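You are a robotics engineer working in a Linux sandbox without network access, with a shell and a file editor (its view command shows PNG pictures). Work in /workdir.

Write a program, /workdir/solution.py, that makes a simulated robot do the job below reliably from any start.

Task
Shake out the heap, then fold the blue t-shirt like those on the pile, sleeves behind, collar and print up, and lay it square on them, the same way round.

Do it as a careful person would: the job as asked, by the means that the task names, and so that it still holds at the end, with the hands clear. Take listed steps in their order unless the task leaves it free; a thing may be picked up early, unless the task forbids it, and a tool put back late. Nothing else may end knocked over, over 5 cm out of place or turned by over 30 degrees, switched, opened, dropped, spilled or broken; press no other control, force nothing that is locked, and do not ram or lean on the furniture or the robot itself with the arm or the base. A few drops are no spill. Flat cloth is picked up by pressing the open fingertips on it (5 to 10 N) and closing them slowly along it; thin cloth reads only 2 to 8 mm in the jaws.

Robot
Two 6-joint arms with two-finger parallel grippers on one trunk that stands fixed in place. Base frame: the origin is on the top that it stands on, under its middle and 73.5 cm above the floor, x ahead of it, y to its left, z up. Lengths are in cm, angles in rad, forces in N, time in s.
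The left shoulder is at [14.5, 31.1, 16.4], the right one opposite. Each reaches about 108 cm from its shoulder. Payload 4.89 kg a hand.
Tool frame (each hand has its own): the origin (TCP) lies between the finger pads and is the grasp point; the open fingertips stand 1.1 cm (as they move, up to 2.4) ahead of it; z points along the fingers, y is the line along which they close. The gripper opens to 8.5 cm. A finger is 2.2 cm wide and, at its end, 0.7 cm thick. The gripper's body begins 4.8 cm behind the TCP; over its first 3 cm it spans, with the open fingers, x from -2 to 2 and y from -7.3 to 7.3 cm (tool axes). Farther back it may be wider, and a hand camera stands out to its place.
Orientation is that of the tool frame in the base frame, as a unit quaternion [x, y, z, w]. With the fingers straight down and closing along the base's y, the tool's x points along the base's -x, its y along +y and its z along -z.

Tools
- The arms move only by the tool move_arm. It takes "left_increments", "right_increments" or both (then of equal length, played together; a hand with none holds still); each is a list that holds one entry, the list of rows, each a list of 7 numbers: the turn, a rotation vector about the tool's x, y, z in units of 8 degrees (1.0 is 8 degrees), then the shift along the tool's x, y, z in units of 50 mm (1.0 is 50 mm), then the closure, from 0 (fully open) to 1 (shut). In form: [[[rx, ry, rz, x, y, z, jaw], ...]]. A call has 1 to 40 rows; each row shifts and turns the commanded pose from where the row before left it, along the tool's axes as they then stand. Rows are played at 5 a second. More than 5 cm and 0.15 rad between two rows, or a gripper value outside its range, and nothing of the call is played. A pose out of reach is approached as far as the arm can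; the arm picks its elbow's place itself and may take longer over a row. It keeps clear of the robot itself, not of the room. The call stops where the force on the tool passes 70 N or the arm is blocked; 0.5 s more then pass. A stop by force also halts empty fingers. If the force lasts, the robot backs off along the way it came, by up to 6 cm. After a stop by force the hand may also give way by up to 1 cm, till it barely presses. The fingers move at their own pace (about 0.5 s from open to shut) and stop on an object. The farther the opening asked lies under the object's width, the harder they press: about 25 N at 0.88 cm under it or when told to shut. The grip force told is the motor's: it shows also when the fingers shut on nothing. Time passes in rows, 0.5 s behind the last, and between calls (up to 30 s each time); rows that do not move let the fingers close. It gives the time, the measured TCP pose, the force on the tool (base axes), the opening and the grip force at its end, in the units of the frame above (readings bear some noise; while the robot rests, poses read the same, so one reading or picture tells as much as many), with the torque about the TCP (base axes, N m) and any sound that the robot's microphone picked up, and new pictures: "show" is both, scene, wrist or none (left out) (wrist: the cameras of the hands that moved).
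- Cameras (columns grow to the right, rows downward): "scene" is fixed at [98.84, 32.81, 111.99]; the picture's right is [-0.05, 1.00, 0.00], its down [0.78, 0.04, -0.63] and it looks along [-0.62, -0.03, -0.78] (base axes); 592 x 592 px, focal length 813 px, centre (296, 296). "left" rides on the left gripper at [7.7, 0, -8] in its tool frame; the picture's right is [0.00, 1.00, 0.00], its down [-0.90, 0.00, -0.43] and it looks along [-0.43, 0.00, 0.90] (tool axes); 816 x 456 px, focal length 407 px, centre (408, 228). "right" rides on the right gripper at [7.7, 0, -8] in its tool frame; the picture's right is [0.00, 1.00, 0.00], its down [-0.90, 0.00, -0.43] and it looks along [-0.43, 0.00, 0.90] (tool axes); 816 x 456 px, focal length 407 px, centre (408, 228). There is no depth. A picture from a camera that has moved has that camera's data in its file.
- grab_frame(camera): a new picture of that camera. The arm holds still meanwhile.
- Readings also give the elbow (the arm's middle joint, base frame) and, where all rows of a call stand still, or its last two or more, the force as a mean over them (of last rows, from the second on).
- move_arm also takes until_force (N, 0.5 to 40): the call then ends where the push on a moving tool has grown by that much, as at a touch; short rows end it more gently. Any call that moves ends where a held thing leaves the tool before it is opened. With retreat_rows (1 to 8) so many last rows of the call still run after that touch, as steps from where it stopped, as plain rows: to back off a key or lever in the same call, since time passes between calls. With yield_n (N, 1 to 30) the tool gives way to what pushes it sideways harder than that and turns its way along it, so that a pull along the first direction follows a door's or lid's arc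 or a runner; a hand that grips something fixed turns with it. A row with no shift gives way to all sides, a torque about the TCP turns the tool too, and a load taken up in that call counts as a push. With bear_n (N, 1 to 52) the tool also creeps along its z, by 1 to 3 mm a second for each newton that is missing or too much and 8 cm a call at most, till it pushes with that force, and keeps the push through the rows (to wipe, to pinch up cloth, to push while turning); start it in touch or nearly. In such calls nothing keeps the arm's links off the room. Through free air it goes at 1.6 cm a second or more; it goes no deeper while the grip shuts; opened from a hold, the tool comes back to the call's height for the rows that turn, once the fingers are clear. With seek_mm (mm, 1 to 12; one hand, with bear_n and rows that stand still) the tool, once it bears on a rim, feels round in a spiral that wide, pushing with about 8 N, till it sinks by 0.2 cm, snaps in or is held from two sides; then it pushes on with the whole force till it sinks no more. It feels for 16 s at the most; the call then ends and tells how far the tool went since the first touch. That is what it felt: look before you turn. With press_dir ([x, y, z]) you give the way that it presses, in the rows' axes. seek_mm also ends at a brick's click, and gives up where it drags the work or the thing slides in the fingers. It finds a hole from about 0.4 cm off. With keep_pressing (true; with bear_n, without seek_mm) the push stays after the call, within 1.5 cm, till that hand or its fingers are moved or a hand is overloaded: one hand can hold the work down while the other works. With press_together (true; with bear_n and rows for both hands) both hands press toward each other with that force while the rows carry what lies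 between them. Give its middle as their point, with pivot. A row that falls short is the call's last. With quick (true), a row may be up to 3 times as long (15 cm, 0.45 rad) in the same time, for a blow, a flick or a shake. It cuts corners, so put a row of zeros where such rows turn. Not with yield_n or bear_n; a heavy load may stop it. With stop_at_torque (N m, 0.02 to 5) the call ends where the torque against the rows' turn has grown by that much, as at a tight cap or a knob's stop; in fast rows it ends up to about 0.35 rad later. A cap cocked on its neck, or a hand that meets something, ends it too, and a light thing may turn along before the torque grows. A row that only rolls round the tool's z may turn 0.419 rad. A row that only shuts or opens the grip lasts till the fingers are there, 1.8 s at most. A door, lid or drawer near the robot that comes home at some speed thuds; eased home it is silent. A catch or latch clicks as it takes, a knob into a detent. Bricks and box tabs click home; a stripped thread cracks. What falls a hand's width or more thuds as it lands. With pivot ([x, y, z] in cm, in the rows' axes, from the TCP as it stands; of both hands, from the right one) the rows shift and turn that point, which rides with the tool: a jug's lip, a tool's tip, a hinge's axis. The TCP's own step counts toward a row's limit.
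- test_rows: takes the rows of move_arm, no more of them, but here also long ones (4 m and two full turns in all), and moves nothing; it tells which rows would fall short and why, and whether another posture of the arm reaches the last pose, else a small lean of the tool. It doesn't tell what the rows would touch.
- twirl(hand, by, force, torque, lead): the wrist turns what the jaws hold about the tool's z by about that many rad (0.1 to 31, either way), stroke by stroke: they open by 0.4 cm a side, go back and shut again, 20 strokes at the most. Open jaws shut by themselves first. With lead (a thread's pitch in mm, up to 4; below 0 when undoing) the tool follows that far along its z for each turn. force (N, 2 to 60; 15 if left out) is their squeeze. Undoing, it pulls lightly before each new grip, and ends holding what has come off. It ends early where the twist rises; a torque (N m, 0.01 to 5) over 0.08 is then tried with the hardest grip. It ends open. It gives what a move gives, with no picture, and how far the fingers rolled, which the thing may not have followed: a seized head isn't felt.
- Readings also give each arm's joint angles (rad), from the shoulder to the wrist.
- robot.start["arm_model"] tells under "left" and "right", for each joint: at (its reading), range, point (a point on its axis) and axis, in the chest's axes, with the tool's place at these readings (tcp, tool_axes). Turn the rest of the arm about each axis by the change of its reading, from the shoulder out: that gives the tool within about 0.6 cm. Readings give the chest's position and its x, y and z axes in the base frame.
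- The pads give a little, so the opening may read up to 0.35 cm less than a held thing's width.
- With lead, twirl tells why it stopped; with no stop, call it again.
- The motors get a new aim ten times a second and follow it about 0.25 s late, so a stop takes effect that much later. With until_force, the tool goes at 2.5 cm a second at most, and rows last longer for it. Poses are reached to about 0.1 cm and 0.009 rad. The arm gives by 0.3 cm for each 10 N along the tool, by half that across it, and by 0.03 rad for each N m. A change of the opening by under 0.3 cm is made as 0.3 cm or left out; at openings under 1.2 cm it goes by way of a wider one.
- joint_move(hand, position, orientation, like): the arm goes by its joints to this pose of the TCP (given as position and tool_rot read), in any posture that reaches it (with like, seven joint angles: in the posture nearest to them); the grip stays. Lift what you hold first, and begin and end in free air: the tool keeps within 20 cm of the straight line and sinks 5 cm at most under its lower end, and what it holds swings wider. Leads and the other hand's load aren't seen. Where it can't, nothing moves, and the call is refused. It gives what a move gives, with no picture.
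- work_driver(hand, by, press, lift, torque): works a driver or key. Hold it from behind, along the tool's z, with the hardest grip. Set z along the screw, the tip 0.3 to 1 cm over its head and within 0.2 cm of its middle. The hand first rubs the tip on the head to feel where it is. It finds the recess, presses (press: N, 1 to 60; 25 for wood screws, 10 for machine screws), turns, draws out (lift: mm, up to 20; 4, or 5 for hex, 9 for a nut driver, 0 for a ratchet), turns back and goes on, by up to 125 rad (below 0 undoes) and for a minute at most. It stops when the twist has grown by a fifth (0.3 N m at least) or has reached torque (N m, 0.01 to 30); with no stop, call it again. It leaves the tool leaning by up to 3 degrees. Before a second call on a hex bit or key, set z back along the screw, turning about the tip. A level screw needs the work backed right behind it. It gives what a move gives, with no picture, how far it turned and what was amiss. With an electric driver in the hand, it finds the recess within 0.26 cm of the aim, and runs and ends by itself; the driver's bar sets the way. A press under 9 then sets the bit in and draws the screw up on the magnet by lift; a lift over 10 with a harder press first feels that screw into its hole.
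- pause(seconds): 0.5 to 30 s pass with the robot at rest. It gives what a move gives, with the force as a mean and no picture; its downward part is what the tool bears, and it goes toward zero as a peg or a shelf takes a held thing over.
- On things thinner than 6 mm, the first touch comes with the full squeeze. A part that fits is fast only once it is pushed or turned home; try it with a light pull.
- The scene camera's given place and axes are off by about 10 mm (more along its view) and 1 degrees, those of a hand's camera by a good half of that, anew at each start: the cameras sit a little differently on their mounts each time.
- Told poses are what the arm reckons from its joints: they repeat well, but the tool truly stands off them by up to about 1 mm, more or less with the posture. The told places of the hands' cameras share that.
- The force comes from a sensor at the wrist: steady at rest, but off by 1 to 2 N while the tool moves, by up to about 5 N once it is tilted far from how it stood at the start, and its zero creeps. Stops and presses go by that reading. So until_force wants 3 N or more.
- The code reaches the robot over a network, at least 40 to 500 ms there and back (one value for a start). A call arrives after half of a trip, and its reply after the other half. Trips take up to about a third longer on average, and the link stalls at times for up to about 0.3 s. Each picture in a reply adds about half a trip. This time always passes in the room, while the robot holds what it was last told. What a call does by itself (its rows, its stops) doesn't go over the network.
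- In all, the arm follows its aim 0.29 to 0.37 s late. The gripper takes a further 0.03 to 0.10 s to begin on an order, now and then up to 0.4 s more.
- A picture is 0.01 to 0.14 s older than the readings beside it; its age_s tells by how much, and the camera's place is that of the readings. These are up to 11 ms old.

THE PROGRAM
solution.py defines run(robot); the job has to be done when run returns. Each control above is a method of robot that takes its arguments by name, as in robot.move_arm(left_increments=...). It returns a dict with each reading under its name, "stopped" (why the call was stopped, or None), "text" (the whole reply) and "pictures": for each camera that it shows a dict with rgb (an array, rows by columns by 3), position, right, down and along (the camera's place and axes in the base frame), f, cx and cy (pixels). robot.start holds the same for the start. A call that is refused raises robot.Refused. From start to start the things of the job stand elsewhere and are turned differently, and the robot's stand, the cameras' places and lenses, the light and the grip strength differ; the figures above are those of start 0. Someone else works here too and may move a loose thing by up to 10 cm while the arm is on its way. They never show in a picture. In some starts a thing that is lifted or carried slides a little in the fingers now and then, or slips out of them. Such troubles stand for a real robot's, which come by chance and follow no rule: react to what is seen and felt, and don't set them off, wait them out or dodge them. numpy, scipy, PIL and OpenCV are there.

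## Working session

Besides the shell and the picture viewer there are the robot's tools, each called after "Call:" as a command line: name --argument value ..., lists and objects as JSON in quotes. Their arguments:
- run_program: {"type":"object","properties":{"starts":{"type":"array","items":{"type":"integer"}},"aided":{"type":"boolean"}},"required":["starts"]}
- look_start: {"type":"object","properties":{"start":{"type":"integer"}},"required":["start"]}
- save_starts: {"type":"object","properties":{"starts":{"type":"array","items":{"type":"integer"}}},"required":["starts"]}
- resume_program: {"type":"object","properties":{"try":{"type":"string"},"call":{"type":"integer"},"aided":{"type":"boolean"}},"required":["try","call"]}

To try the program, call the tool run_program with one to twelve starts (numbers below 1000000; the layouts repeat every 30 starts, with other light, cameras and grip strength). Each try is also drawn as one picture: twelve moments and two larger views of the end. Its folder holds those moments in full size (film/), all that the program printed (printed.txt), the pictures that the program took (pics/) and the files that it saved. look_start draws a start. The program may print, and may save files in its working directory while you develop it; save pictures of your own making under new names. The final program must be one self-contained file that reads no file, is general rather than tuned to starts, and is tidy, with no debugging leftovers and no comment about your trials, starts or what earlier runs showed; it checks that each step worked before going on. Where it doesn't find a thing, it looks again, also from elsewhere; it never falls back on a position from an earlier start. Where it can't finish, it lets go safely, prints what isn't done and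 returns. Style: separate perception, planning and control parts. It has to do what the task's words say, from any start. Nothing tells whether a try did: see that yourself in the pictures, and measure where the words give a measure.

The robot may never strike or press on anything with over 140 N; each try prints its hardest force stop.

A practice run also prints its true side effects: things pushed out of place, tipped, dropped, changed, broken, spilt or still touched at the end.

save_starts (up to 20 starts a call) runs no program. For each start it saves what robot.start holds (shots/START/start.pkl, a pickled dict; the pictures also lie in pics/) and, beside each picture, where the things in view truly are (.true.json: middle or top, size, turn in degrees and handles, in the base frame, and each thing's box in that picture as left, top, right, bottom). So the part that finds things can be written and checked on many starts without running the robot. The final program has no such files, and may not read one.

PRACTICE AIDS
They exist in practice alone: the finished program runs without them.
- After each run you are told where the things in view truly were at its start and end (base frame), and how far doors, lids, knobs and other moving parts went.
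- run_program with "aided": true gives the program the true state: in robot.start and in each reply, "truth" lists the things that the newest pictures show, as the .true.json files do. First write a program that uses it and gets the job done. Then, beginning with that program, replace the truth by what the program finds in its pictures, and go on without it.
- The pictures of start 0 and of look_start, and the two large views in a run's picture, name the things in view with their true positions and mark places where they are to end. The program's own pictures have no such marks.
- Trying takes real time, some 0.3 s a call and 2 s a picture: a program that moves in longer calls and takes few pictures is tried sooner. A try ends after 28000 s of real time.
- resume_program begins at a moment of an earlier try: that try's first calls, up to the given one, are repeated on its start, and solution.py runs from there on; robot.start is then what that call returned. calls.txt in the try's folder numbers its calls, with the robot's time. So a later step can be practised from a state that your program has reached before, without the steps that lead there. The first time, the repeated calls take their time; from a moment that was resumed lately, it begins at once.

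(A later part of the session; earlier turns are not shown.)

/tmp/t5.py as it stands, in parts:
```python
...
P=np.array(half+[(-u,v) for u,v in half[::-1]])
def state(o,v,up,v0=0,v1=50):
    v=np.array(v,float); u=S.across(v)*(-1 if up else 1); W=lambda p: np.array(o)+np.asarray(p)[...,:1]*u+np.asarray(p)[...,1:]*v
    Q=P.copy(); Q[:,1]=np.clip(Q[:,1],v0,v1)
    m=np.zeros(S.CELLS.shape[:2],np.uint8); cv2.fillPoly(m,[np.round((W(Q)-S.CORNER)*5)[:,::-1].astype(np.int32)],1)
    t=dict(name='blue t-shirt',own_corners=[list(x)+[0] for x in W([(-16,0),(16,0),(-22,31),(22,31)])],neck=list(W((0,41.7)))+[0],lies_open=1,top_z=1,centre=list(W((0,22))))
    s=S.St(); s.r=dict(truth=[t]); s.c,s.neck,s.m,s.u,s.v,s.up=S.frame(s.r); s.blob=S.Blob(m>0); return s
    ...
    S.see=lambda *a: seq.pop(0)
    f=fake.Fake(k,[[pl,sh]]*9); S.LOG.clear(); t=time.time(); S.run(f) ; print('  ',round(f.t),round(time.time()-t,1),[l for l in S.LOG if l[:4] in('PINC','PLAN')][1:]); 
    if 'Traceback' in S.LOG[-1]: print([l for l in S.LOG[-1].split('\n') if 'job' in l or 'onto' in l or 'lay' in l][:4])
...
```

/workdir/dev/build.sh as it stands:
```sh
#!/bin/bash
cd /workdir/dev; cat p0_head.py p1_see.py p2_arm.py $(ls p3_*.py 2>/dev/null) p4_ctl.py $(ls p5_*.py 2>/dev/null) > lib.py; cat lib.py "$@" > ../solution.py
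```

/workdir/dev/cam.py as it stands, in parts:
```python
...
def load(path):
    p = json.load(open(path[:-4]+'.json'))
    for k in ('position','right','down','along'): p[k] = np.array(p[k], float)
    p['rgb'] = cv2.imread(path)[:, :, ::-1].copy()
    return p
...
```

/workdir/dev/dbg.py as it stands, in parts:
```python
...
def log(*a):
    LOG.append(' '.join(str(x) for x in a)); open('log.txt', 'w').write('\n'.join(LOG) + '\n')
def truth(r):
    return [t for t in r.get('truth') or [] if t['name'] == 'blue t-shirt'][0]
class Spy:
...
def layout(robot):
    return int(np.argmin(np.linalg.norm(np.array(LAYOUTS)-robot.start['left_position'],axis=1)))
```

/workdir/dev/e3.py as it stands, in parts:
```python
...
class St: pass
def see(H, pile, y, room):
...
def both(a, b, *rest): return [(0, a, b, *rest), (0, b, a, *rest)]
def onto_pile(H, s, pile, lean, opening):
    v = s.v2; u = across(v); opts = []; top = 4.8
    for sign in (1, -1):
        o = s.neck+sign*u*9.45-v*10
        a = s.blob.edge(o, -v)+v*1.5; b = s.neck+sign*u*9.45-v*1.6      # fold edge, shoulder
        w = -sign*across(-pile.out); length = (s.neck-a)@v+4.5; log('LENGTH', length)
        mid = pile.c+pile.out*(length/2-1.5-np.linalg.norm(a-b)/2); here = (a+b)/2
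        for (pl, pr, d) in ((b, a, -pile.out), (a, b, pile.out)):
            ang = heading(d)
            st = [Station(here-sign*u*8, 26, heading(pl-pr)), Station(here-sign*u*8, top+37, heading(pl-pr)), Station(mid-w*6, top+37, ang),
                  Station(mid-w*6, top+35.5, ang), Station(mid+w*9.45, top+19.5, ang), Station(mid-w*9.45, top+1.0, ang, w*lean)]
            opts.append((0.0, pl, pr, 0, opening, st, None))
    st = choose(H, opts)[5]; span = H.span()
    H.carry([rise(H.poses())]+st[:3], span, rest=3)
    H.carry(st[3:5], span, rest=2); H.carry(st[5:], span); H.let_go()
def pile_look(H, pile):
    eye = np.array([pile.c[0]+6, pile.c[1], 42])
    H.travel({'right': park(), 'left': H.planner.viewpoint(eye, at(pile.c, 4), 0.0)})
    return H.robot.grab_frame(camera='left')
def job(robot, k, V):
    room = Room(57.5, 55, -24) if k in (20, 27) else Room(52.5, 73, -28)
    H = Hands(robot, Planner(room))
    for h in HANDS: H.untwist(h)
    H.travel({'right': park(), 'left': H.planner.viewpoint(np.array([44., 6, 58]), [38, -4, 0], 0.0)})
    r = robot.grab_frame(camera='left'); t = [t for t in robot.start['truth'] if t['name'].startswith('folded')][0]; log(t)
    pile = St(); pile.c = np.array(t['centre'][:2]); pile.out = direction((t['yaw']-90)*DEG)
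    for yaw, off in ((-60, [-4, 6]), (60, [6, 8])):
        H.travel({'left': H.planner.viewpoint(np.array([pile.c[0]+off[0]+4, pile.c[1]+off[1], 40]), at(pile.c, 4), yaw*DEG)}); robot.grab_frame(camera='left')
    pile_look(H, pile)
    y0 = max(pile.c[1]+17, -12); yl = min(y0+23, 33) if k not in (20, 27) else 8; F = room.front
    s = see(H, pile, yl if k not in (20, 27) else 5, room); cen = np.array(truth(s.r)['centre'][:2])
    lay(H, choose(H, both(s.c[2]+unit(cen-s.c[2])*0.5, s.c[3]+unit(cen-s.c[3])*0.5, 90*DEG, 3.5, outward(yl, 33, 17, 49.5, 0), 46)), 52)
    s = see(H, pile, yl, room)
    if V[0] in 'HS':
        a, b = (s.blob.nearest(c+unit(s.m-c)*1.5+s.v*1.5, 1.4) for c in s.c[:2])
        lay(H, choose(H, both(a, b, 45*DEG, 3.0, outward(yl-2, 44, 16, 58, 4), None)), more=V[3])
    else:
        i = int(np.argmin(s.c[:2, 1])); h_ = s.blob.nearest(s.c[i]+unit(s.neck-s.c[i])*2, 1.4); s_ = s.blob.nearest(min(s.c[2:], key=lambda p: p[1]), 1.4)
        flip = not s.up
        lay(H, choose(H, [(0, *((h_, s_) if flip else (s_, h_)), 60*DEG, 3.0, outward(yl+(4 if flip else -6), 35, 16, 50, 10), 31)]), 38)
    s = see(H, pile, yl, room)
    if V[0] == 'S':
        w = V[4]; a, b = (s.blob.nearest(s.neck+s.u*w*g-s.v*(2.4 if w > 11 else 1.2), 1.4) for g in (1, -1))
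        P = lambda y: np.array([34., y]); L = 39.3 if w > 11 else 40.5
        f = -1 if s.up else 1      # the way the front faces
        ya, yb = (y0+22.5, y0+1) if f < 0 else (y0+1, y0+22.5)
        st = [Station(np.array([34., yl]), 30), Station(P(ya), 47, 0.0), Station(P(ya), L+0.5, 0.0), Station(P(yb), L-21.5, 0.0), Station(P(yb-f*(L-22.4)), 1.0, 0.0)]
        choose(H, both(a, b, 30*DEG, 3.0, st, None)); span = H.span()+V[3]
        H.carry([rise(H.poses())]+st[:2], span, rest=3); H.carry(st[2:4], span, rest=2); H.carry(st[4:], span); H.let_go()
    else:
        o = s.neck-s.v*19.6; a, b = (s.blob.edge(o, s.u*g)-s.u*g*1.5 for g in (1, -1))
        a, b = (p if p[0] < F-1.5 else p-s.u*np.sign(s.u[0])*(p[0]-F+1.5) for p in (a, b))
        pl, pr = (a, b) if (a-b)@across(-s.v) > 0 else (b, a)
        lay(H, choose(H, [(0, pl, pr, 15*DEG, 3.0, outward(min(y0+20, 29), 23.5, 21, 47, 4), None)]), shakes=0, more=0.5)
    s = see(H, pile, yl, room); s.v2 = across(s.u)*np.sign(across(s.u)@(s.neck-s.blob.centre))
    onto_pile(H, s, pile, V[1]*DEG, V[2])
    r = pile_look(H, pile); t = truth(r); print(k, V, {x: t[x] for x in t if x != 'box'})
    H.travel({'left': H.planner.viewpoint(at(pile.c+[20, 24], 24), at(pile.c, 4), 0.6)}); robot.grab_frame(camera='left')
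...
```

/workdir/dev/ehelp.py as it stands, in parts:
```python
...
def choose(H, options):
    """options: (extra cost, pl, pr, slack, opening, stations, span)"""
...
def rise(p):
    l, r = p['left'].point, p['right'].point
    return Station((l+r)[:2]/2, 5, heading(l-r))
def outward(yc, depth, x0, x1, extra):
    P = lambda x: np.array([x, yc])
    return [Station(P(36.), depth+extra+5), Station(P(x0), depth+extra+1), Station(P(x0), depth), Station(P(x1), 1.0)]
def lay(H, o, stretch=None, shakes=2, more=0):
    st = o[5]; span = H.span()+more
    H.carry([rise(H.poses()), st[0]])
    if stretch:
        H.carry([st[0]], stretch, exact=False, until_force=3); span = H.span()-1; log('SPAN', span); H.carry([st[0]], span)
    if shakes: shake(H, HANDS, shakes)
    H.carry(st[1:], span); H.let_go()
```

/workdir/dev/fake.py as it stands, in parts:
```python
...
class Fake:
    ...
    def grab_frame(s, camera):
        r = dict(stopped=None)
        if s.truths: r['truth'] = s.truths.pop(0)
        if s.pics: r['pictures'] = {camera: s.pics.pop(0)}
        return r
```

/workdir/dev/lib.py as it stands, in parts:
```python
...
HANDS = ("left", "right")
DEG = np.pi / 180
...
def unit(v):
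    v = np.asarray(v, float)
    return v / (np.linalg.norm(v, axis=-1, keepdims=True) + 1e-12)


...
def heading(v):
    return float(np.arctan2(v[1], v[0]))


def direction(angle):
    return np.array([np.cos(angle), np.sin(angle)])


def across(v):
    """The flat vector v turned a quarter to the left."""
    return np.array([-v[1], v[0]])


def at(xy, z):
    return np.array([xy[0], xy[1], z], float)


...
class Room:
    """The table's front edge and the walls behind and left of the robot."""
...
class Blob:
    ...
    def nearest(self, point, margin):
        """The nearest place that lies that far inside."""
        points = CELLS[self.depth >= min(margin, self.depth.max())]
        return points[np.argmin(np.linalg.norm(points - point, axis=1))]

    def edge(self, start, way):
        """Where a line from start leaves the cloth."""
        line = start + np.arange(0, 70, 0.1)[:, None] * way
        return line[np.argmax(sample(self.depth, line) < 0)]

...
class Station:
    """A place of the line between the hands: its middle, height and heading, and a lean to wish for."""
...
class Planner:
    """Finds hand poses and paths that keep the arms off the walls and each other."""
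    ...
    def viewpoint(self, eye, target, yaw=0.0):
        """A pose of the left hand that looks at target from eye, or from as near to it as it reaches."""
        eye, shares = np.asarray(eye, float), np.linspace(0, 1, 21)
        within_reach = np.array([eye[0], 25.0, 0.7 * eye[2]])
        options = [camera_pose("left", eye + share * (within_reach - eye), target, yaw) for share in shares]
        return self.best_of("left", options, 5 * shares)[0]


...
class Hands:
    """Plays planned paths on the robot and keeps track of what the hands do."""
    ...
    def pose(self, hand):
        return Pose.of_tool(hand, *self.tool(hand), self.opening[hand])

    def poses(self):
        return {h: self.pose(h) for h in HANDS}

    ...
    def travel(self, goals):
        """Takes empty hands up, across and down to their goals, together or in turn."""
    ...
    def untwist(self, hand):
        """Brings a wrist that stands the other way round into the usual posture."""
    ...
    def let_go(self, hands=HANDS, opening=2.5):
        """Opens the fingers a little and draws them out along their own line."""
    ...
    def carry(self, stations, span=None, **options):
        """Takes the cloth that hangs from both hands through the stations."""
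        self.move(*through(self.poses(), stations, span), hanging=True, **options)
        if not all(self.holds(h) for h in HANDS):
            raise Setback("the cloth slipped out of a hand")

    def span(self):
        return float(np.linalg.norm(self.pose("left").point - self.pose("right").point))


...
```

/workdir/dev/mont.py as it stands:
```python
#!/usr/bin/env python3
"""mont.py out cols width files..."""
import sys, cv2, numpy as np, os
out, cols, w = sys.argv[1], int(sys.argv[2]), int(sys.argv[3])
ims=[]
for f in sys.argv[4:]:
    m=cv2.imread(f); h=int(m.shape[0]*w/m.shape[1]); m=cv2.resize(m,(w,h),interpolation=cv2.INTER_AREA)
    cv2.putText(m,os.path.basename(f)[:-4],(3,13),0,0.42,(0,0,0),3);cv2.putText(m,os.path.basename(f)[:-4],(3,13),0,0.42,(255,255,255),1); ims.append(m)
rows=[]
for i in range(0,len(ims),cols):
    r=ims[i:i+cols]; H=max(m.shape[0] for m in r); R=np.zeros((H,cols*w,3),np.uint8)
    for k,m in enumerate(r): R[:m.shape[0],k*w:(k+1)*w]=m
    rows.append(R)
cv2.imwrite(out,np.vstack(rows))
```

View /tmp/a.png

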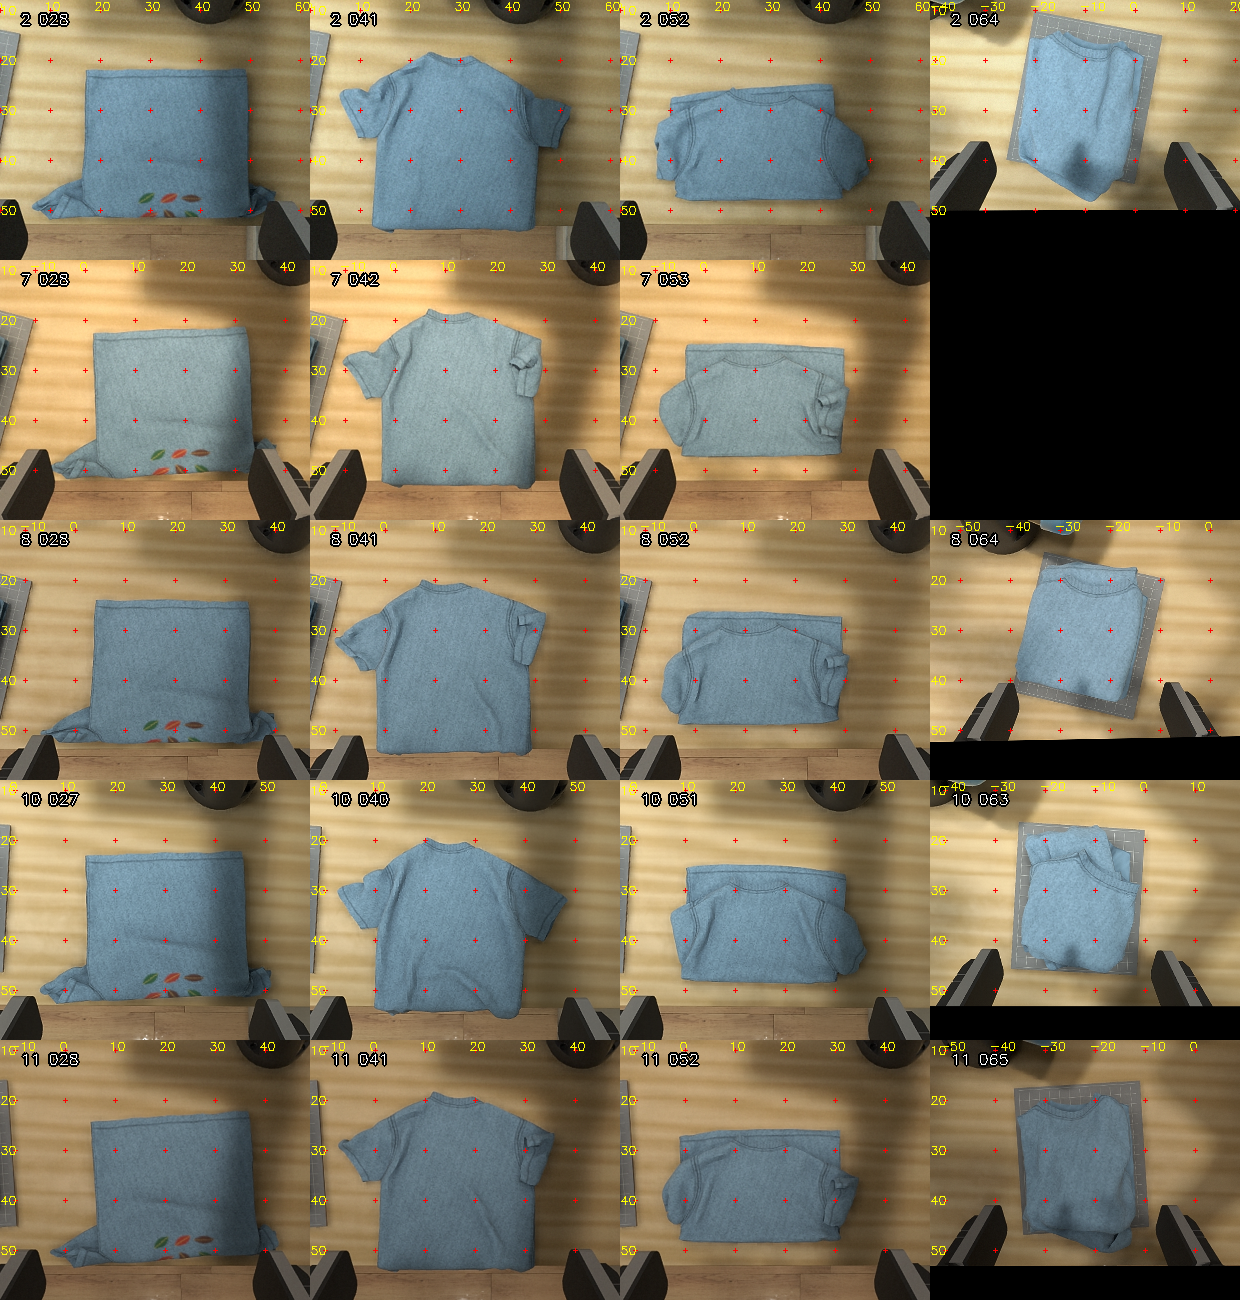

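View /tmp/b.png

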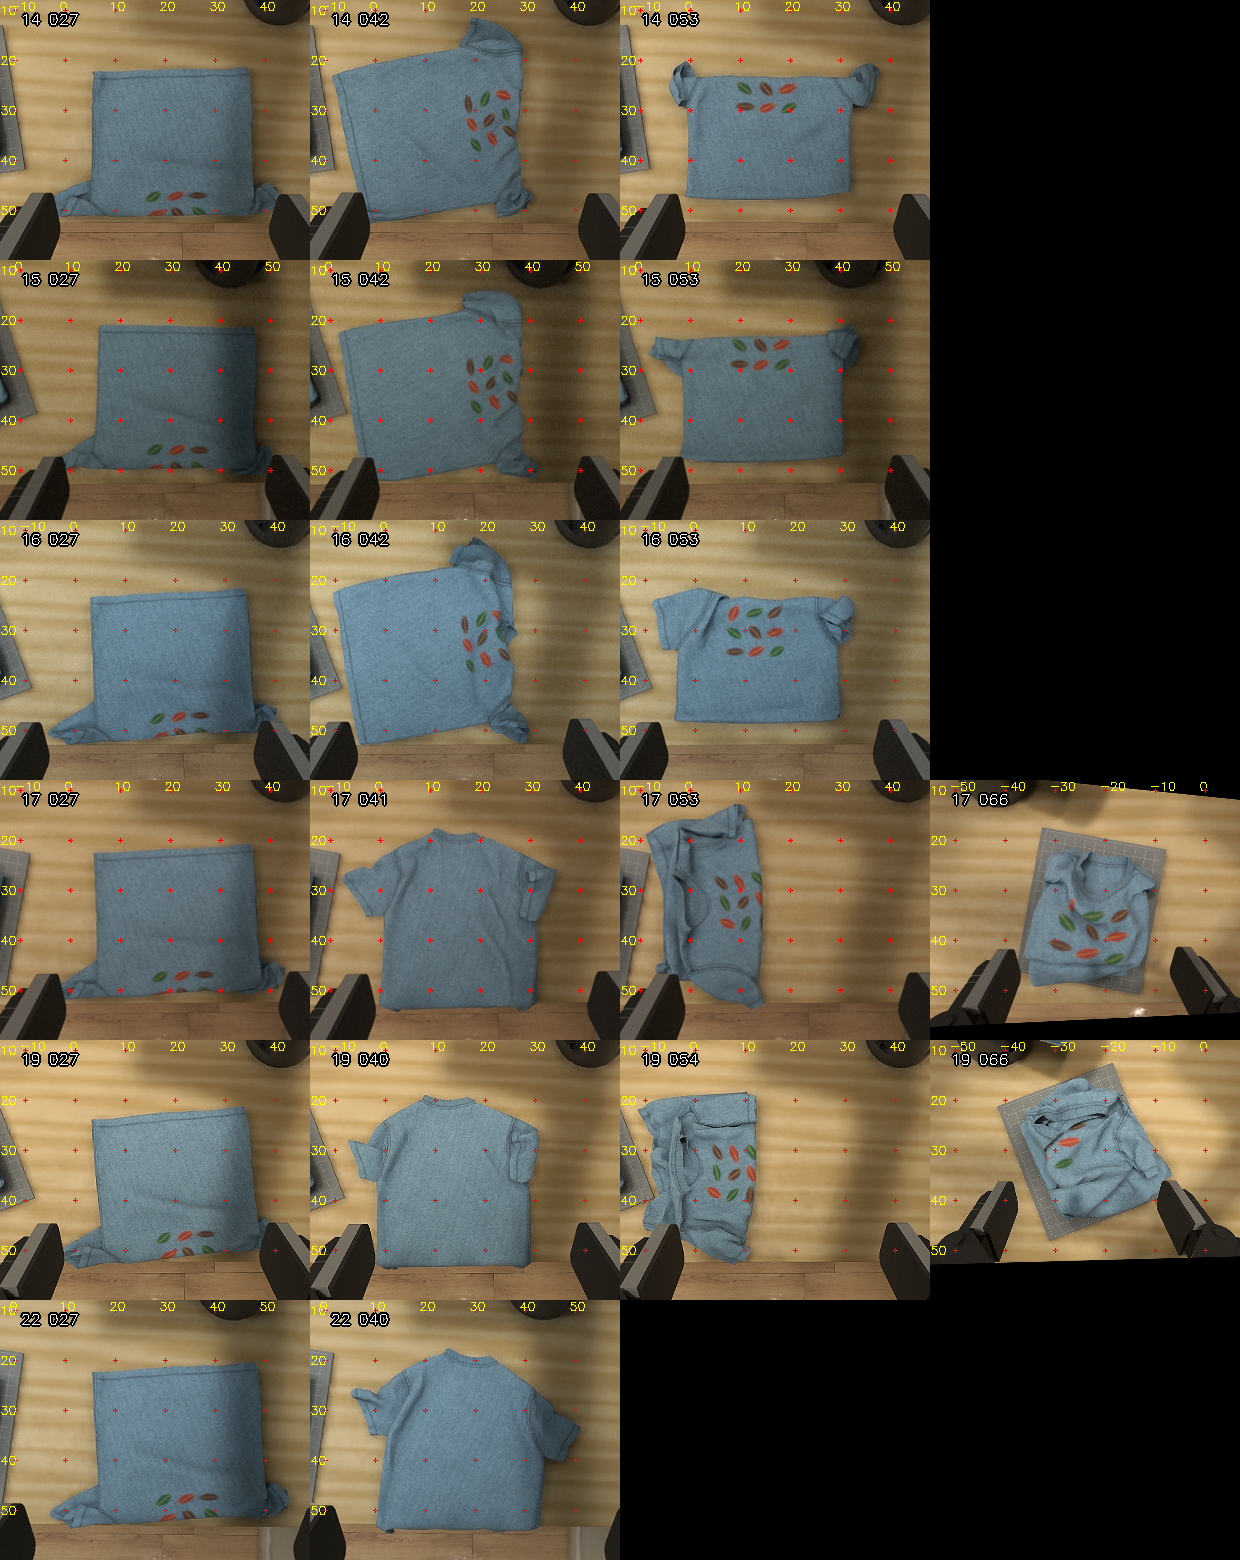

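```bash
cd /workdir; for k in 2 8 10 11 7; do echo == $k; awk '/LENGTH/{f=1} f' runs/015_start$k/log.txt | grep -v "LENGTH" | sed -E 's/F\[[^]]*\]//g; s/wall=[0-9]+//; s/ +/ /g' | sed -n '1p;6,9p' | cut -c1-200; done; grep -h -A2 "^#.*bear_n" runs/015_start*/log.txt | grep '^#' | grep -o "w[0-9.]* g[0-9.]*" | awk '{split($2,a,"g"); if (a[2]<20) printf "%s %s, ", $1,$2}'; ls runs/015_start2/film; python3 dev/mont.py /tmp/a.png 4 400 runs/015_start{2,8,10,11}/film/{09,10}*.png $(for k in 2 8 10 11; do ls runs/015_start$k/pics/*_left.png | tail -1; done)
```

```text
== 2
PINCH 0 0.83 {'left': ([30.4, 19.3], 5, [0.0, 0.0]), 'right': ([46.5, 20.9], 5, [-20.0, -2.0])}
#41 move_arm 10 ['bear_n'] t=105.0 | [30.5, 19.3, 2.8] w0.35 g22.1 | [47.3, 21.0, 2.8] w0.21 g22.2
 own [[26.0, 40.9, 0.2], [28.8, 11.7, 0.6], [38.5, 10.4, 0.1], [39.6, 45.8, 0.6]] neck [28.2, 27.3, 0.8] open 0.5 top 3.1
#42 move_arm 28 [] t=111.8 | [20.4, -14.4, 43.8] w0.35 g20.7 | [37.0, -16.5, 44.0] w0.21 g21.6
 own [[36.8, -15.3, 9.8], [44.6, -19.7, 19.3], [25.1, -17.0, 27.5], [31.8, -10.5, 11.0]] neck [20.0, -12.0, 34.1] open 0.15 top 42.8
== 8
PINCH 0 0.64 {'left': ([47.3, 1.4], 1, [0.0, 0.0]), 'right': ([30.0, 1.3], 1, [10.0, 0.0])}
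#41 move_arm 10 ['bear_n'] t=118.0 | [47.3, 1.5, 2.8] w0.21 g26.8 | [29.8, 1.3, 2.8] w0.33 g30.8
 own [[26.3, 27.7, 0.2], [27.8, -0.9, 1.5], [40.3, -2.3, 0.7], [35.1, 25.5, 2.9]] neck [28.3, 9.4, 0.8] open 0.48 top 3.3
#42 move_arm 25 [] t=124.7 | [40.3, -31.3, 43.3] w0.21 g26.1 | [22.9, -28.6, 44.0] w0.33 g30.5
 own [[17.5, -28.7, 15.7], [19.5, -29.9, 42.2], [32.1, -33.9, 30.9], [30.9, -23.8, 8.3]] neck [21.9, -26.1, 32.9] open 0.14 top 44.3
== 10
PINCH 0 0.62 {'right': ([46.9, 15.8], -1, [0.0, -0.0]), 'left': ([30.0, 16.0], -1, [10.0, -0.0])}
#41 move_arm 10 ['bear_n'] t=98.9 | [29.7, 16.0, 2.8] w0.15 g19.1 | [46.9, 15.8, 2.8] w0.18 g18.4
 own [[26.0, 41.6, 0.2], [25.9, 12.4, 1.1], [35.8, 14.6, 0.5], [39.7, 44.1, 0.1]] neck [28.5, 24.9, 0.7] open 0.52 top 2.5
#42 move_arm 27 [] t=105.4 | [24.4, -17.4, 43.7] w0.15 g19.9 | [41.8, -18.1, 43.8] w0.15 g18.0
 own [[26.1, -25.7, 15.0], [22.5, -19.9, 36.7], [29.6, -18.6, 37.6], [41.1, -13.0, 6.0]] neck [28.5, -11.9, 27.7] open 0.17 top 42.3
== 11
PINCH 0 0.7 {'right': ([46.8, 7.3], 2, [0.0, 0.0]), 'left': ([30.2, 6.6], 2, [10.0, 0.0])}
#41 move_arm 10 ['bear_n'] t=119.8 | [29.9, 6.6, 2.9] w0.22 g21.4 | [46.9, 7.2, 2.8] w0.3 g8.6
 own [[26.2, 30.0, 0.2], [27.5, 0.5, 1.1], [40.1, -2.1, 0.1], [36.3, 29.8, 2.2]] neck [28.5, 14.5, 1.0] open 0.49 top 3.5
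#42 move_arm 25 [] t=125.8 | [24.7, -28.3, 43.7] w0.22 g21.6 | [42.2, -27.0, 43.7] w0.22 g8.2
 own [[40.1, -30.9, 8.3], [47.9, -20.4, 20.1], [32.4, -32.5, 28.8], [33.9, -21.8, 9.9]] neck [23.9, -26.4, 33.4] open 0.16 top 42.8
== 7
PINCH 0 0.84 {'left': ([45.7, 19.1], -2, [0.0, -0.0]), 'right': ([30.3, 19.5], -2, [20.0, -1.0])}
#41 move_arm 10 ['bear_n'] t=123.5 | [45.8, 19.0, 2.9] w0.0 g24.8 | [29.6, 19.6, 2.8] w0.0 g21.8
 own [[27.1, 28.5, 0.2], [25.6, -2.4, 0.9], [39.7, -5.5, 0.1], [37.0, 24.3, 3.2]] neck [28.5, 11.3, 0.8] open 0.5 top 3.2
Traceback (most recent call last):
 File "solution.py", line 700, in run
w0.18 g15.6, w0.18 g15.8, w0.15 g19.1, w0.18 g18.4, w0.15 g19.9, w0.15 g18.0, w0.33 g9.8, w0.3 g9.3, w0.78 g2.9, w0.67 g2.8, w0.33 g19.2, w0.63 g2.5, w0.3 g8.6, w0.22 g8.2, w0.33 g7.7, w0.29 g7.3, w0.48 g13.2, w0.4 g16.5, w0.35 g16.5, w0.44 g18.3, w0.27 g13.6, w0.23 g13.6, w0.8 g5.1, w0.33 g9.9, w0.27 g7.8, w0.31 g18.2, w0.24 g9.8, w0.31 g17.8, w0.2 g9.4, w0.24 g7.9, w0.24 g8.1, w0.27 g19.8, w0.31 g10.5, w0.27 g9.9, w0.72 g3.1, w0.8 g4.9, w0.27 g19.9, w0.27 g19.3, w0.35 g9.0, w0.28 g6.6, w0.73 g4.5, w0.22 g19.0, w0.22 g11.6, w0.44 g19.1, w0.22 g11.1, w0.44 g18.9, w0.32 g10.9, w0.32 g10.5, w0.32 g11.0, w0.32 g10.2, w0.77 g3.3, w0.45 g19.3, w0.33 g7.6, w0.27 g5.2, 00_0s.png
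01_12s.png
02_18s.png
03_33s.png
04_47s.png
05_55s.png
06_69s.png
07_76s.png
08_90s.png
09_101s.png
10_112s.png
11_122s.png
```

View /tmp/a.png

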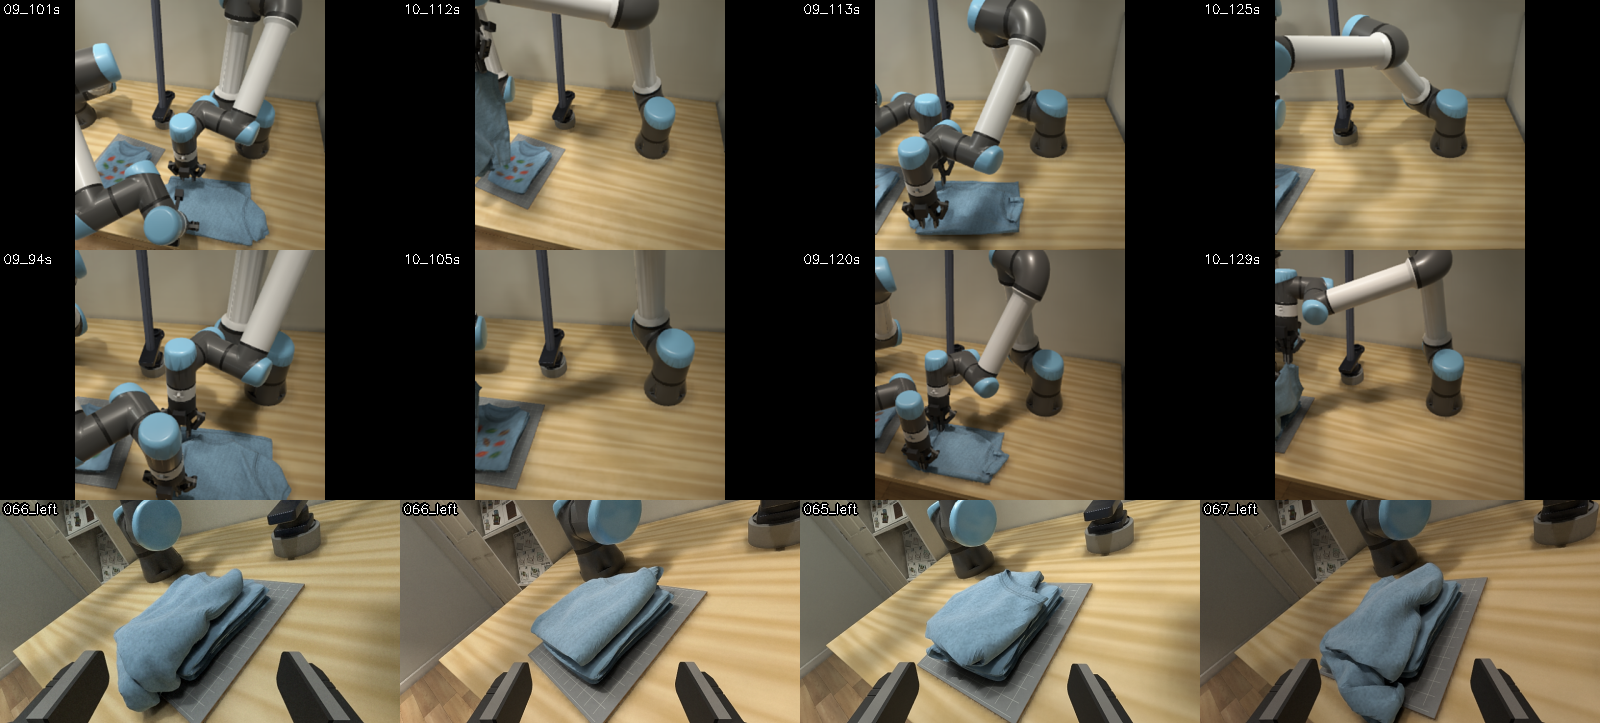

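```bash
cd /workdir; for k in 2 8 10 11 7 17; do echo == $k; awk '/LENGTH/{f=1} f' runs/015_start$k/log.txt | grep "own" | sed -E 's/ +/ /g' | sed -n '1p;3p' | cut -c1-140; done; for k in 2 7 22 27; do grep -A1 "^#.*grab" runs/015_start$k/log.txt | grep -o "open [0-9.]*" | tr '\n' ' '; echo; done; grep -B2 -A1 "SPAN\|PINCH" runs/015_start27/log.txt | cut -c1-200; tail -12 runs/015_start22/log.txt | head -4 | cut -c1-200; grep PINCH runs/015_start22/log.txt
```

```text
== 2
 own [[25.9, 41.6, 0.2], [28.8, 11.4, 0.5], [38.7, 10.4, 0.1], [39.6, 46.1, 0.7]] neck [27.9, 28.6, 0.8] open 0.52 top 3.6
 own [[26.0, 40.9, 0.2], [28.8, 11.7, 0.6], [38.5, 10.4, 0.1], [39.6, 45.8, 0.6]] neck [28.2, 27.3, 0.8] open 0.5 top 3.1
== 8
 own [[26.7, 28.8, 0.2], [27.0, -2.1, 0.4], [40.4, -2.4, 0.8], [35.5, 26.6, 3.0]] neck [28.3, 10.7, 0.8] open 0.5 top 3.3
 own [[26.3, 27.7, 0.2], [27.8, -0.9, 1.5], [40.3, -2.3, 0.7], [35.1, 25.5, 2.9]] neck [28.3, 9.4, 0.8] open 0.48 top 3.3
== 10
 own [[26.1, 42.1, 0.2], [25.7, 11.7, 1.1], [35.8, 14.6, 0.5], [39.8, 44.1, 0.1]] neck [28.5, 25.5, 0.7] open 0.52 top 3.1
 own [[26.0, 41.6, 0.2], [25.9, 12.4, 1.1], [35.8, 14.6, 0.5], [39.7, 44.1, 0.1]] neck [28.5, 24.9, 0.7] open 0.52 top 2.5
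== 11
 own [[26.3, 31.0, 0.2], [27.5, -0.3, 0.9], [40.2, -2.1, 0.1], [36.6, 30.7, 2.3]] neck [28.2, 16.0, 0.6] open 0.51 top 3.5
 own [[26.2, 30.0, 0.2], [27.5, 0.5, 1.1], [40.1, -2.1, 0.1], [36.3, 29.8, 2.2]] neck [28.5, 14.5, 1.0] open 0.49 top 3.5
== 7
 own [[26.6, 28.0, 0.2], [25.7, -3.4, 0.8], [39.7, -5.6, 0.1], [36.7, 24.1, 3.2]] neck [28.4, 10.1, 0.8] open 0.51 top 3.5
 own [[27.1, 28.5, 0.2], [25.6, -2.4, 0.9], [39.7, -5.5, 0.1], [37.0, 24.3, 3.2]] neck [28.5, 11.3, 0.8] open 0.5 top 3.2
== 17
 own [[46.5, -7.7, 0.9], [19.7, -9.2, 1.2], [20.7, 7.3, 2.7], [50.9, 8.5, 0.1]] neck [33.3, -1.4, 3.6] open 0.48 top 5.6
 own [[46.2, -7.6, 0.8], [20.0, -9.1, 1.2], [22.0, 7.4, 2.7], [50.9, 8.7, 0.1]] neck [32.1, -0.4, 2.7] open 0.47 top 3.5
open 0.2 open 0.2 open 0.2 open 0.2 open 0.2 open 0.65 open 0.74 open 0.52 open 0.29 open 0.29 
open 0.2 open 0.2 open 0.2 open 0.2 open 0.2 open 0.65 open 0.73 open 0.51 
open 0.2 open 0.2 open 0.2 open 0.2 open 0.2 open 0.66 open 0.71 
open 0.2 open 0.2 open 0.2 open 0.2 open 0.2 open 0.31 
      own [[28.5, -2.2, 0.2], [27.9, 3.3, 0.1], [37.9, 8.5, 0.1], [20.2, -1.1, 0.1]] neck [30.4, 13.5, 0.4] open 0.2 top 9.8
SEE area 314 centre [27.8  5.5] up False
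PINCH 0 0.77 {'right': ([20.6, -0.8], 28, [0.0, 0.0]), 'left': ([37.4, 8.3], 28, [0.0, 0.0])}
#11 move_arm 10 ['quick'] t=18.6 wall=29 | [37.4, 8.6, 6.3] F[-0.5, 0.3, 0.8] w3.52 g0.0 | [20.5, -0.8, 6.4] F[0.0, 0.0, 0.5] w3.47 g0.1
--
#15 move_arm 4 ['until_force'] t=37.1 wall=332 | [36.2, 27.9, 40.1] F[-0.8, 0.1, -0.3] w0.32 g10.2 | [36.1, -11.9, 40.1] F[-0.2, 0.1, -0.4] w0.35 g27.9 STOP stopped in row 3 (left hand): the force on 
      own [[40.8, 15.2, 23.7], [37.6, 19.1, 28.4], [36.1, 27.6, 37.8], [36.3, -13.2, 36.6]] neck [36.1, 8.1, 24.7] open 0.21 top 39.1
SPAN 38.759707936844165
#16 move_arm 1 [] t=38.2 wall=343 | [36.0, 27.3, 40.3] F[0.1, -0.1, -0.3] w0.32 g9.9 | [36.0, -11.4, 40.3] F[-0.3, -0.1, 0.1] w0.35 g28.0
    try: job(robot, k, V)
         ~~~^^^^^^^^^^^^^
  File "solution.py", line 685, in job
    choose(H, both(a, b, 30*DEG, 3.0, st, None)); span = H.span()+V[3]
PINCH 0 2.55 {'right': ([32.4, 28.3], 28, [0.0, 0.0]), 'left': ([15.6, 19.2], 43, [15.0, 14.0])}
PINCH 0 2.36 {'left': ([23.8, 44.2], 63, [-18.0, -36.0]), 'right': ([25.4, 17.2], 93, [-0.0, 0.0])}
PINCH 0 2.77 {'right': ([23.4, 16.6], 85, [0.0, 0.0]), 'left': ([25.2, 38.6], 55, [-23.0, -33.0])}
```

```bash
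cd /workdir; grep -B3 "^#.*move_arm 4 \[\]" runs/015_start2/log.txt | grep -o "open [0-9.]* top [0-9.]*" | tr '\n' ';'; echo; tail -1 runs/010_start2/log.txt; python3 - <<'E'
import pickle,numpy as np
for k in range(30):
    p=pickle.load(open(f'/workdir/shots/{k}/start.pkl','rb'))['pictures']['scene']
    def vis(P):
        d=np.array(P)-p['position']; w=d@p['along']; u=d@p['right']/w*p['f']+p['cx']; v=d@p['down']/w*p['f']+p['cy']; return 0<u<p['rgb'].shape[1] and 0<v<p['rgb'].shape[0]
    ys=[y for y in range(-60,90) if vis([36,y,15]) and vis([36,y,30])]
    print(k,np.round(p['position']).astype(int).tolist(),round(p['f']),(ys[0],ys[-1]),end=' | ')
E
```

```text
open 0.17 top 39.3;open 0.65 top 3.7;open 0.19 top 61.1;open 0.82 top 2.7;open 0.17 top 33.1;open 0.51 top 3.7;open 0.2 top 25.6;open 0.28 top 10.1;
      own [[41.2, 51.9, 1.1], [31.6, 55.5, 0.5], [43.8, 25.9, 0.7], [38.0, 16.6, 0.4]] neck [41.1, 12.6, 0.2] open 0.54 top 2.5
0 [99, 33, 112] 813 (-8, 66) | 1 [103, 47, 103] 813 (-16, 61) | 2 [72, 34, 81] 547 (-10, 59) | 3 [83, 41, 67] 681 (-7, 50) | 4 [72, 22, 78] 584 (0, 61) | 5 [88, 48, 73] 496 (-11, 73) | 6 [116, 60, 82] 813 (-19, 61) | 7 [75, 29, 73] 776 (-4, 41) | 8 [112, 23, 90] 813 (-12, 58) | 9 [81, 43, 75] 574 (-12, 58) | 10 [72, 25, 79] 664 (-6, 47) | 11 [108, 49, 99] 813 (-11, 65) | 12 [82, 35, 72] 572 (-2, 62) | 13 [78, 28, 79] 608 (-4, 58) | 14 [56, 45, 76] 813 (-6, 31) | 15 [78, 23, 82] 538 (-2, 74) | 16 [87, 25, 70] 537 (-8, 63) | 17 [84, 7, 63] 813 (-3, 40) | 18 [89, 21, 66] 562 (0, 68) | 19 [89, 17, 59] 619 (-3, 55) | 20 [92, 4, 79] 552 (-39, 40) | 21 [76, 54, 62] 813 (-14, 44) | 22 [63, -18, 69] 688 (-3, 60) | 23 [92, 37, 110] 813 (-10, 61) | 24 [96, 43, 63] 548 (-8, 67) | 25 [82, 58, 68] 806 (-4, 53) | 26 [72, 20, 85] 543 (-2, 75) | 27 [121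, 21, 94] 813 (-33, 45) | 28 [69, -14, 67] 533 (-13, 89) | 29 [77, 23, 84] 527 (-8, 68) | 
```

```bash
cd /workdir/dev; python3 - <<'E'
s=open('e3.py').read()
a=s.index('def onto_pile('); b=s.index('def pile_look(')
s=s[:a]+'''def onto_pile(H, s, pile, lean, opening):
    v = s.v2; u = across(v); opts = []; top = 5.3
    for sign in (1, -1):
        o = s.neck+sign*u*9.2-v*10
        a = s.blob.edge(o, -v)+v*1.8; b = s.neck+sign*u*9.2-v*2.2      # fold edge, shoulder
        w = -sign*across(-pile.out); length = (s.neck-a)@v+1.8+2.3; log('LENGTH', length)
        mid = pile.c+pile.out*(length/2-1.8-np.linalg.norm(a-b)/2); here = (a+b)/2
        zr = top+20.5-opening/2
        for (pl, pr, d) in ((b, a, -pile.out), (a, b, pile.out)):
            ang = heading(d)
            st = [Station(here-sign*u*8, 26, heading(pl-pr)), Station(here-sign*u*8, top+37, heading(pl-pr)), Station(mid-w*6, top+37, ang),
                  Station(mid-w*6, zr+16, ang), Station(mid+w*9.2, zr, ang), Station(mid-w*(9.2-opening/2*(0.9 if lean else 0.6)), top+1.0+lean, ang, w*lean)]
            opts.append((0.0, pl, pr, 0, opening, st, None))
    st = choose(H, opts)[5]; span = H.span()
    H.carry([rise(H.poses())]+st[:3], span, rest=3); H.robot.grab_frame(camera='scene')
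    H.carry(st[3:5], span, rest=2); H.carry(st[5:], span); log('END', {h: (p.point.round(1).tolist(), (p.lean/DEG).round().tolist()) for h, p in H.poses().items()}); H.let_go()
'''+s[b:]
a=s.index('def job(')
s=s[:a]+'''def job(robot, k, V):
    room = Room(57.5, 55, -24) if k in (20, 27) else Room(52.5, 73, -28)
    H = Hands(robot, Planner(room))
    for h in HANDS: H.untwist(h)
    t = [t for t in robot.start['truth'] if t['name'].startswith('folded')][0]; log(t)
    pile = St(); pile.c = np.array(t['centre'][:2]); pile.out = direction((t['yaw']-90)*DEG)
    y0 = max(pile.c[1]+15, -12); yl = min(y0+21, 27) if k not in (20, 27) else 8; F = room.front
    s = see(H, pile, 22, room); cen = np.array(truth(s.r)['centre'][:2])
    a, b = s.c[2]+unit(cen-s.c[2])*0.5, s.c[3]+unit(cen-s.c[3])*0.5
    lay(H, choose(H, [(0, *((a, b) if V[0] else (b, a)), 90*DEG, 3.5, outward(yl, 33, 17, 49.5, 0), 46)]), 52)
    s = see(H, pile, yl, room)
    corners = lambda s: [s.blob.nearest(c+unit(s.m-c)*1.5+s.v*1.5, 1.4) for c in s.c[:2]]
    path = outward(yl-2, 45, V[3], 58, 3)
    o = choose(H, both(*corners(s), 45*DEG, 3.0, path, None))
    if not s.up:
        lay(H, o, more=0.7, peek=True)
    else:
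        H.carry([rise(H.poses()), path[0]]); robot.grab_frame(camera='scene')
        ye = max(y0+6, 8); P = lambda y: np.array([34., y])
        H.carry([Station(P(ye+22), 46, 0.0), Station(P(ye+22), 24, 0.0), Station(P(ye), 1, 0.0)]); was = H.pose('right').point[:2]; H.let_go()
        s = see(H, pile, yl, room); a, b = sorted(corners(s), key=lambda p: np.linalg.norm(p-was))
        lay(H, choose(H, [(0, a, b, 45*DEG, 3.0, path, None)]), more=0.7, peek=True)
    s = see(H, pile, yl, room)
    o = s.neck-s.v*21.0; a, b = (s.blob.edge(o, s.u*g)-s.u*g*1.5 for g in (1, -1))
    pl, pr = (a, b) if (a-b)@across(-s.v) > 0 else (b, a)
    lay(H, choose(H, [(0, pl, pr, 15*DEG, 3.0, outward(min(y0+20, 27), 24.5, 20, 48, 4), None)]), shakes=0, more=0.5)
    s = see(H, pile, yl, room); s.v2 = across(s.u)*np.sign(across(s.u)@(s.neck-s.blob.centre))
    onto_pile(H, s, pile, V[1]*DEG, V[2])
    r = pile_look(H, pile); t = truth(r); print(k, V, t['top_z'])
    H.travel({'left': H.planner.viewpoint(at(pile.c+[20, 24], 24), at(pile.c, 4), 0.6)}); robot.grab_frame(camera='left')
def run(robot):
    k = layout(robot); robot = Spy(robot)
    V = {2: (1, 0, 4.5, 15), 7: (1, 45, 4.5, 12), 8: (1, 0, 6, 12), 10: (1, 45, 6, 13), 11: (1, 45, 8, 12), 13: (1, 25, 5, 13),
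         14: (1, 25, 4, 12), 15: (1, 45, 5, 14), 16: (0, 25, 6, 12), 17: (0, 45, 4, 12), 19: (0, 25, 8, 14), 22: (0, 0, 5, 14)}[k]
    try: job(robot, k, V)
    except Exception as e:
        import traceback; log(traceback.format_exc()); print(k, V, 'FAILED', repr(e))
'''
open('e4.py','w').write(s)
s=open('ehelp.py').read()
s=s.replace("more=0):","more=0, peek=False):").replace("    H.carry(st[1:], span); H.let_go()","    if peek: H.robot.grab_frame(camera='scene')\n    H.carry(st[1:], span); H.let_go()")
open('ehelp.py','w').write(s)
s=open('/tmp/t5.py').read()
a=s.index("    y0=max"); b=s.index("    S.see=")
s=s[:a]+'''    y0=max(pl['centre'][1]+15,-12); yl=min(y0+21,27) if k not in (20,27) else 8
    h=state((0,0),(1,0),1); h.r=dict(truth=[sh]); h.c=np.array(sh['own_corners'])[:,:2]
    seq=[h,state((21.5,yl),(1,0),k in (16,17,19,22),0,28)]
    if k in (16,17,19,22): seq+=[state((34,max(y0+6,8)-1.5),(0,1),True,0,25)]
    seq+=[state((59.5,yl-2),(-1,0),True),state((69,min(y0+20,27)),(-1,0),True,20.5)]
'''+s[b:].replace("f=fake.Fake(k,[[pl,sh]]*9);","f=fake.Fake(k,[[pl,sh]]*9); f.start['truth']=[pl];")
open('/tmp/t5.py','w').write(s)
E
./build.sh dbg.py ehelp.py e4.py; time python3 /tmp/t5.py 2 7 8 10 11 13 14 15 16 17 19 22 2>&1 | sed "s/{'name'.*//;s/'left': //g;s/'right': //g;s/\.0\b//g" | cut -c1-110
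```

```text
2 (1, 0, 4.5, 15) 9.8
   81 4.7 ["PINCH 0 2.52 {([23, 41.2], 45, [-28, -28]), ([23, 12.2], 90, [0, 0])}", "PINCH 0 0.41 {([38.8, 39.
7 (1, 45, 4.5, 12) 9.8
   78 4.8 ["PINCH 0 1.04 {([23, 24.8], -90, [0, 20]), ([23, -4.2], 90, [0, 0])}", "PINCH 0 0.49 {([38.8, 23.5]
8 (1, 0, 6, 12) 9.8
   77 5.1 ["PINCH 0 1.22 {([23, 26.2], -90, [-0, 30]), ([23, -2.8], 90, [0, 0])}", "PINCH 0 0.49 {([38.8, 24.9
10 (1, 45, 6, 13) 9.8
   82 4.4 ["PINCH 0 2.41 {([23, 9.4], 90, [0, 0]), ([23, 38.6], 105, [-10, 39])}", "PINCH 0 0.43 {([38.8, 37.3
11 (1, 45, 8, 12) 9.8
   78 6.4 ["PINCH 0 1.33 {([23, 28.8], 90, [0, 30]), ([23, -0.4], 90, [0, 0])}", "PINCH 0 0.5 {([38.8, 27.3], 
13 (1, 25, 5, 13) 9.8
   78 7 ["PINCH 0 1.75 {([23, 2.8], 90, [0, 0]), ([23, 31.8], -75, [-8, 29])}", "PINCH 0 0.49 {([38.8, 30.5], 
14 (1, 25, 4, 12) 9.8
   77 6.8 ["PINCH 0 1.26 {([23, 28], -90, [-0, 30]), ([23, -1], 90, [0, 0])}", "PINCH 0 0.5 {([38.8, 26.7], -9
15 (1, 45, 5, 14) 9.8
   83 3.9 ["PINCH 0 2.4 {([23, 8.4], 90, [0, 0]), ([23, 37.4], -60, [-20, 35])}", "PINCH 0 0.43 {([38.8, 36.1]
16 (0, 25, 6, 12) 9.8
   102 5.5 ["PINCH 0 1.22 {([23, 26.4], -90, [0, 30]), ([23, -2.6], 90, [0, 0])}", "PINCH 0 0.77 {([19.4, 8], 
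17 (0, 45, 4, 12) 9.8
   102 6.7 ["PINCH 0 1.22 {([23, 27], -90, [-0, 30]), ([23, -2], 90, [0, 0])}", "PINCH 0 0.77 {([19.4, 8], 0, 
19 (0, 25, 8, 14) 9.8
   101 7.2 ["PINCH 0 1.22 {([23, 26.4], -90, [0, 30]), ([23, -2.8], 90, [0, 0])}", "PINCH 0 0.77 {([19.4, 8], 
22 (0, 0, 5, 14) 9.8
   102 8 ["PINCH 0 2.41 {([23, 9.4], 90, [0, 0]), ([23, 38.6], 105, [-10, 39])}", "PINCH 0 0.77 {([19.4, 9], 0
real	1m12.103s
user	1m11.499s
sys	0m0.305s
```

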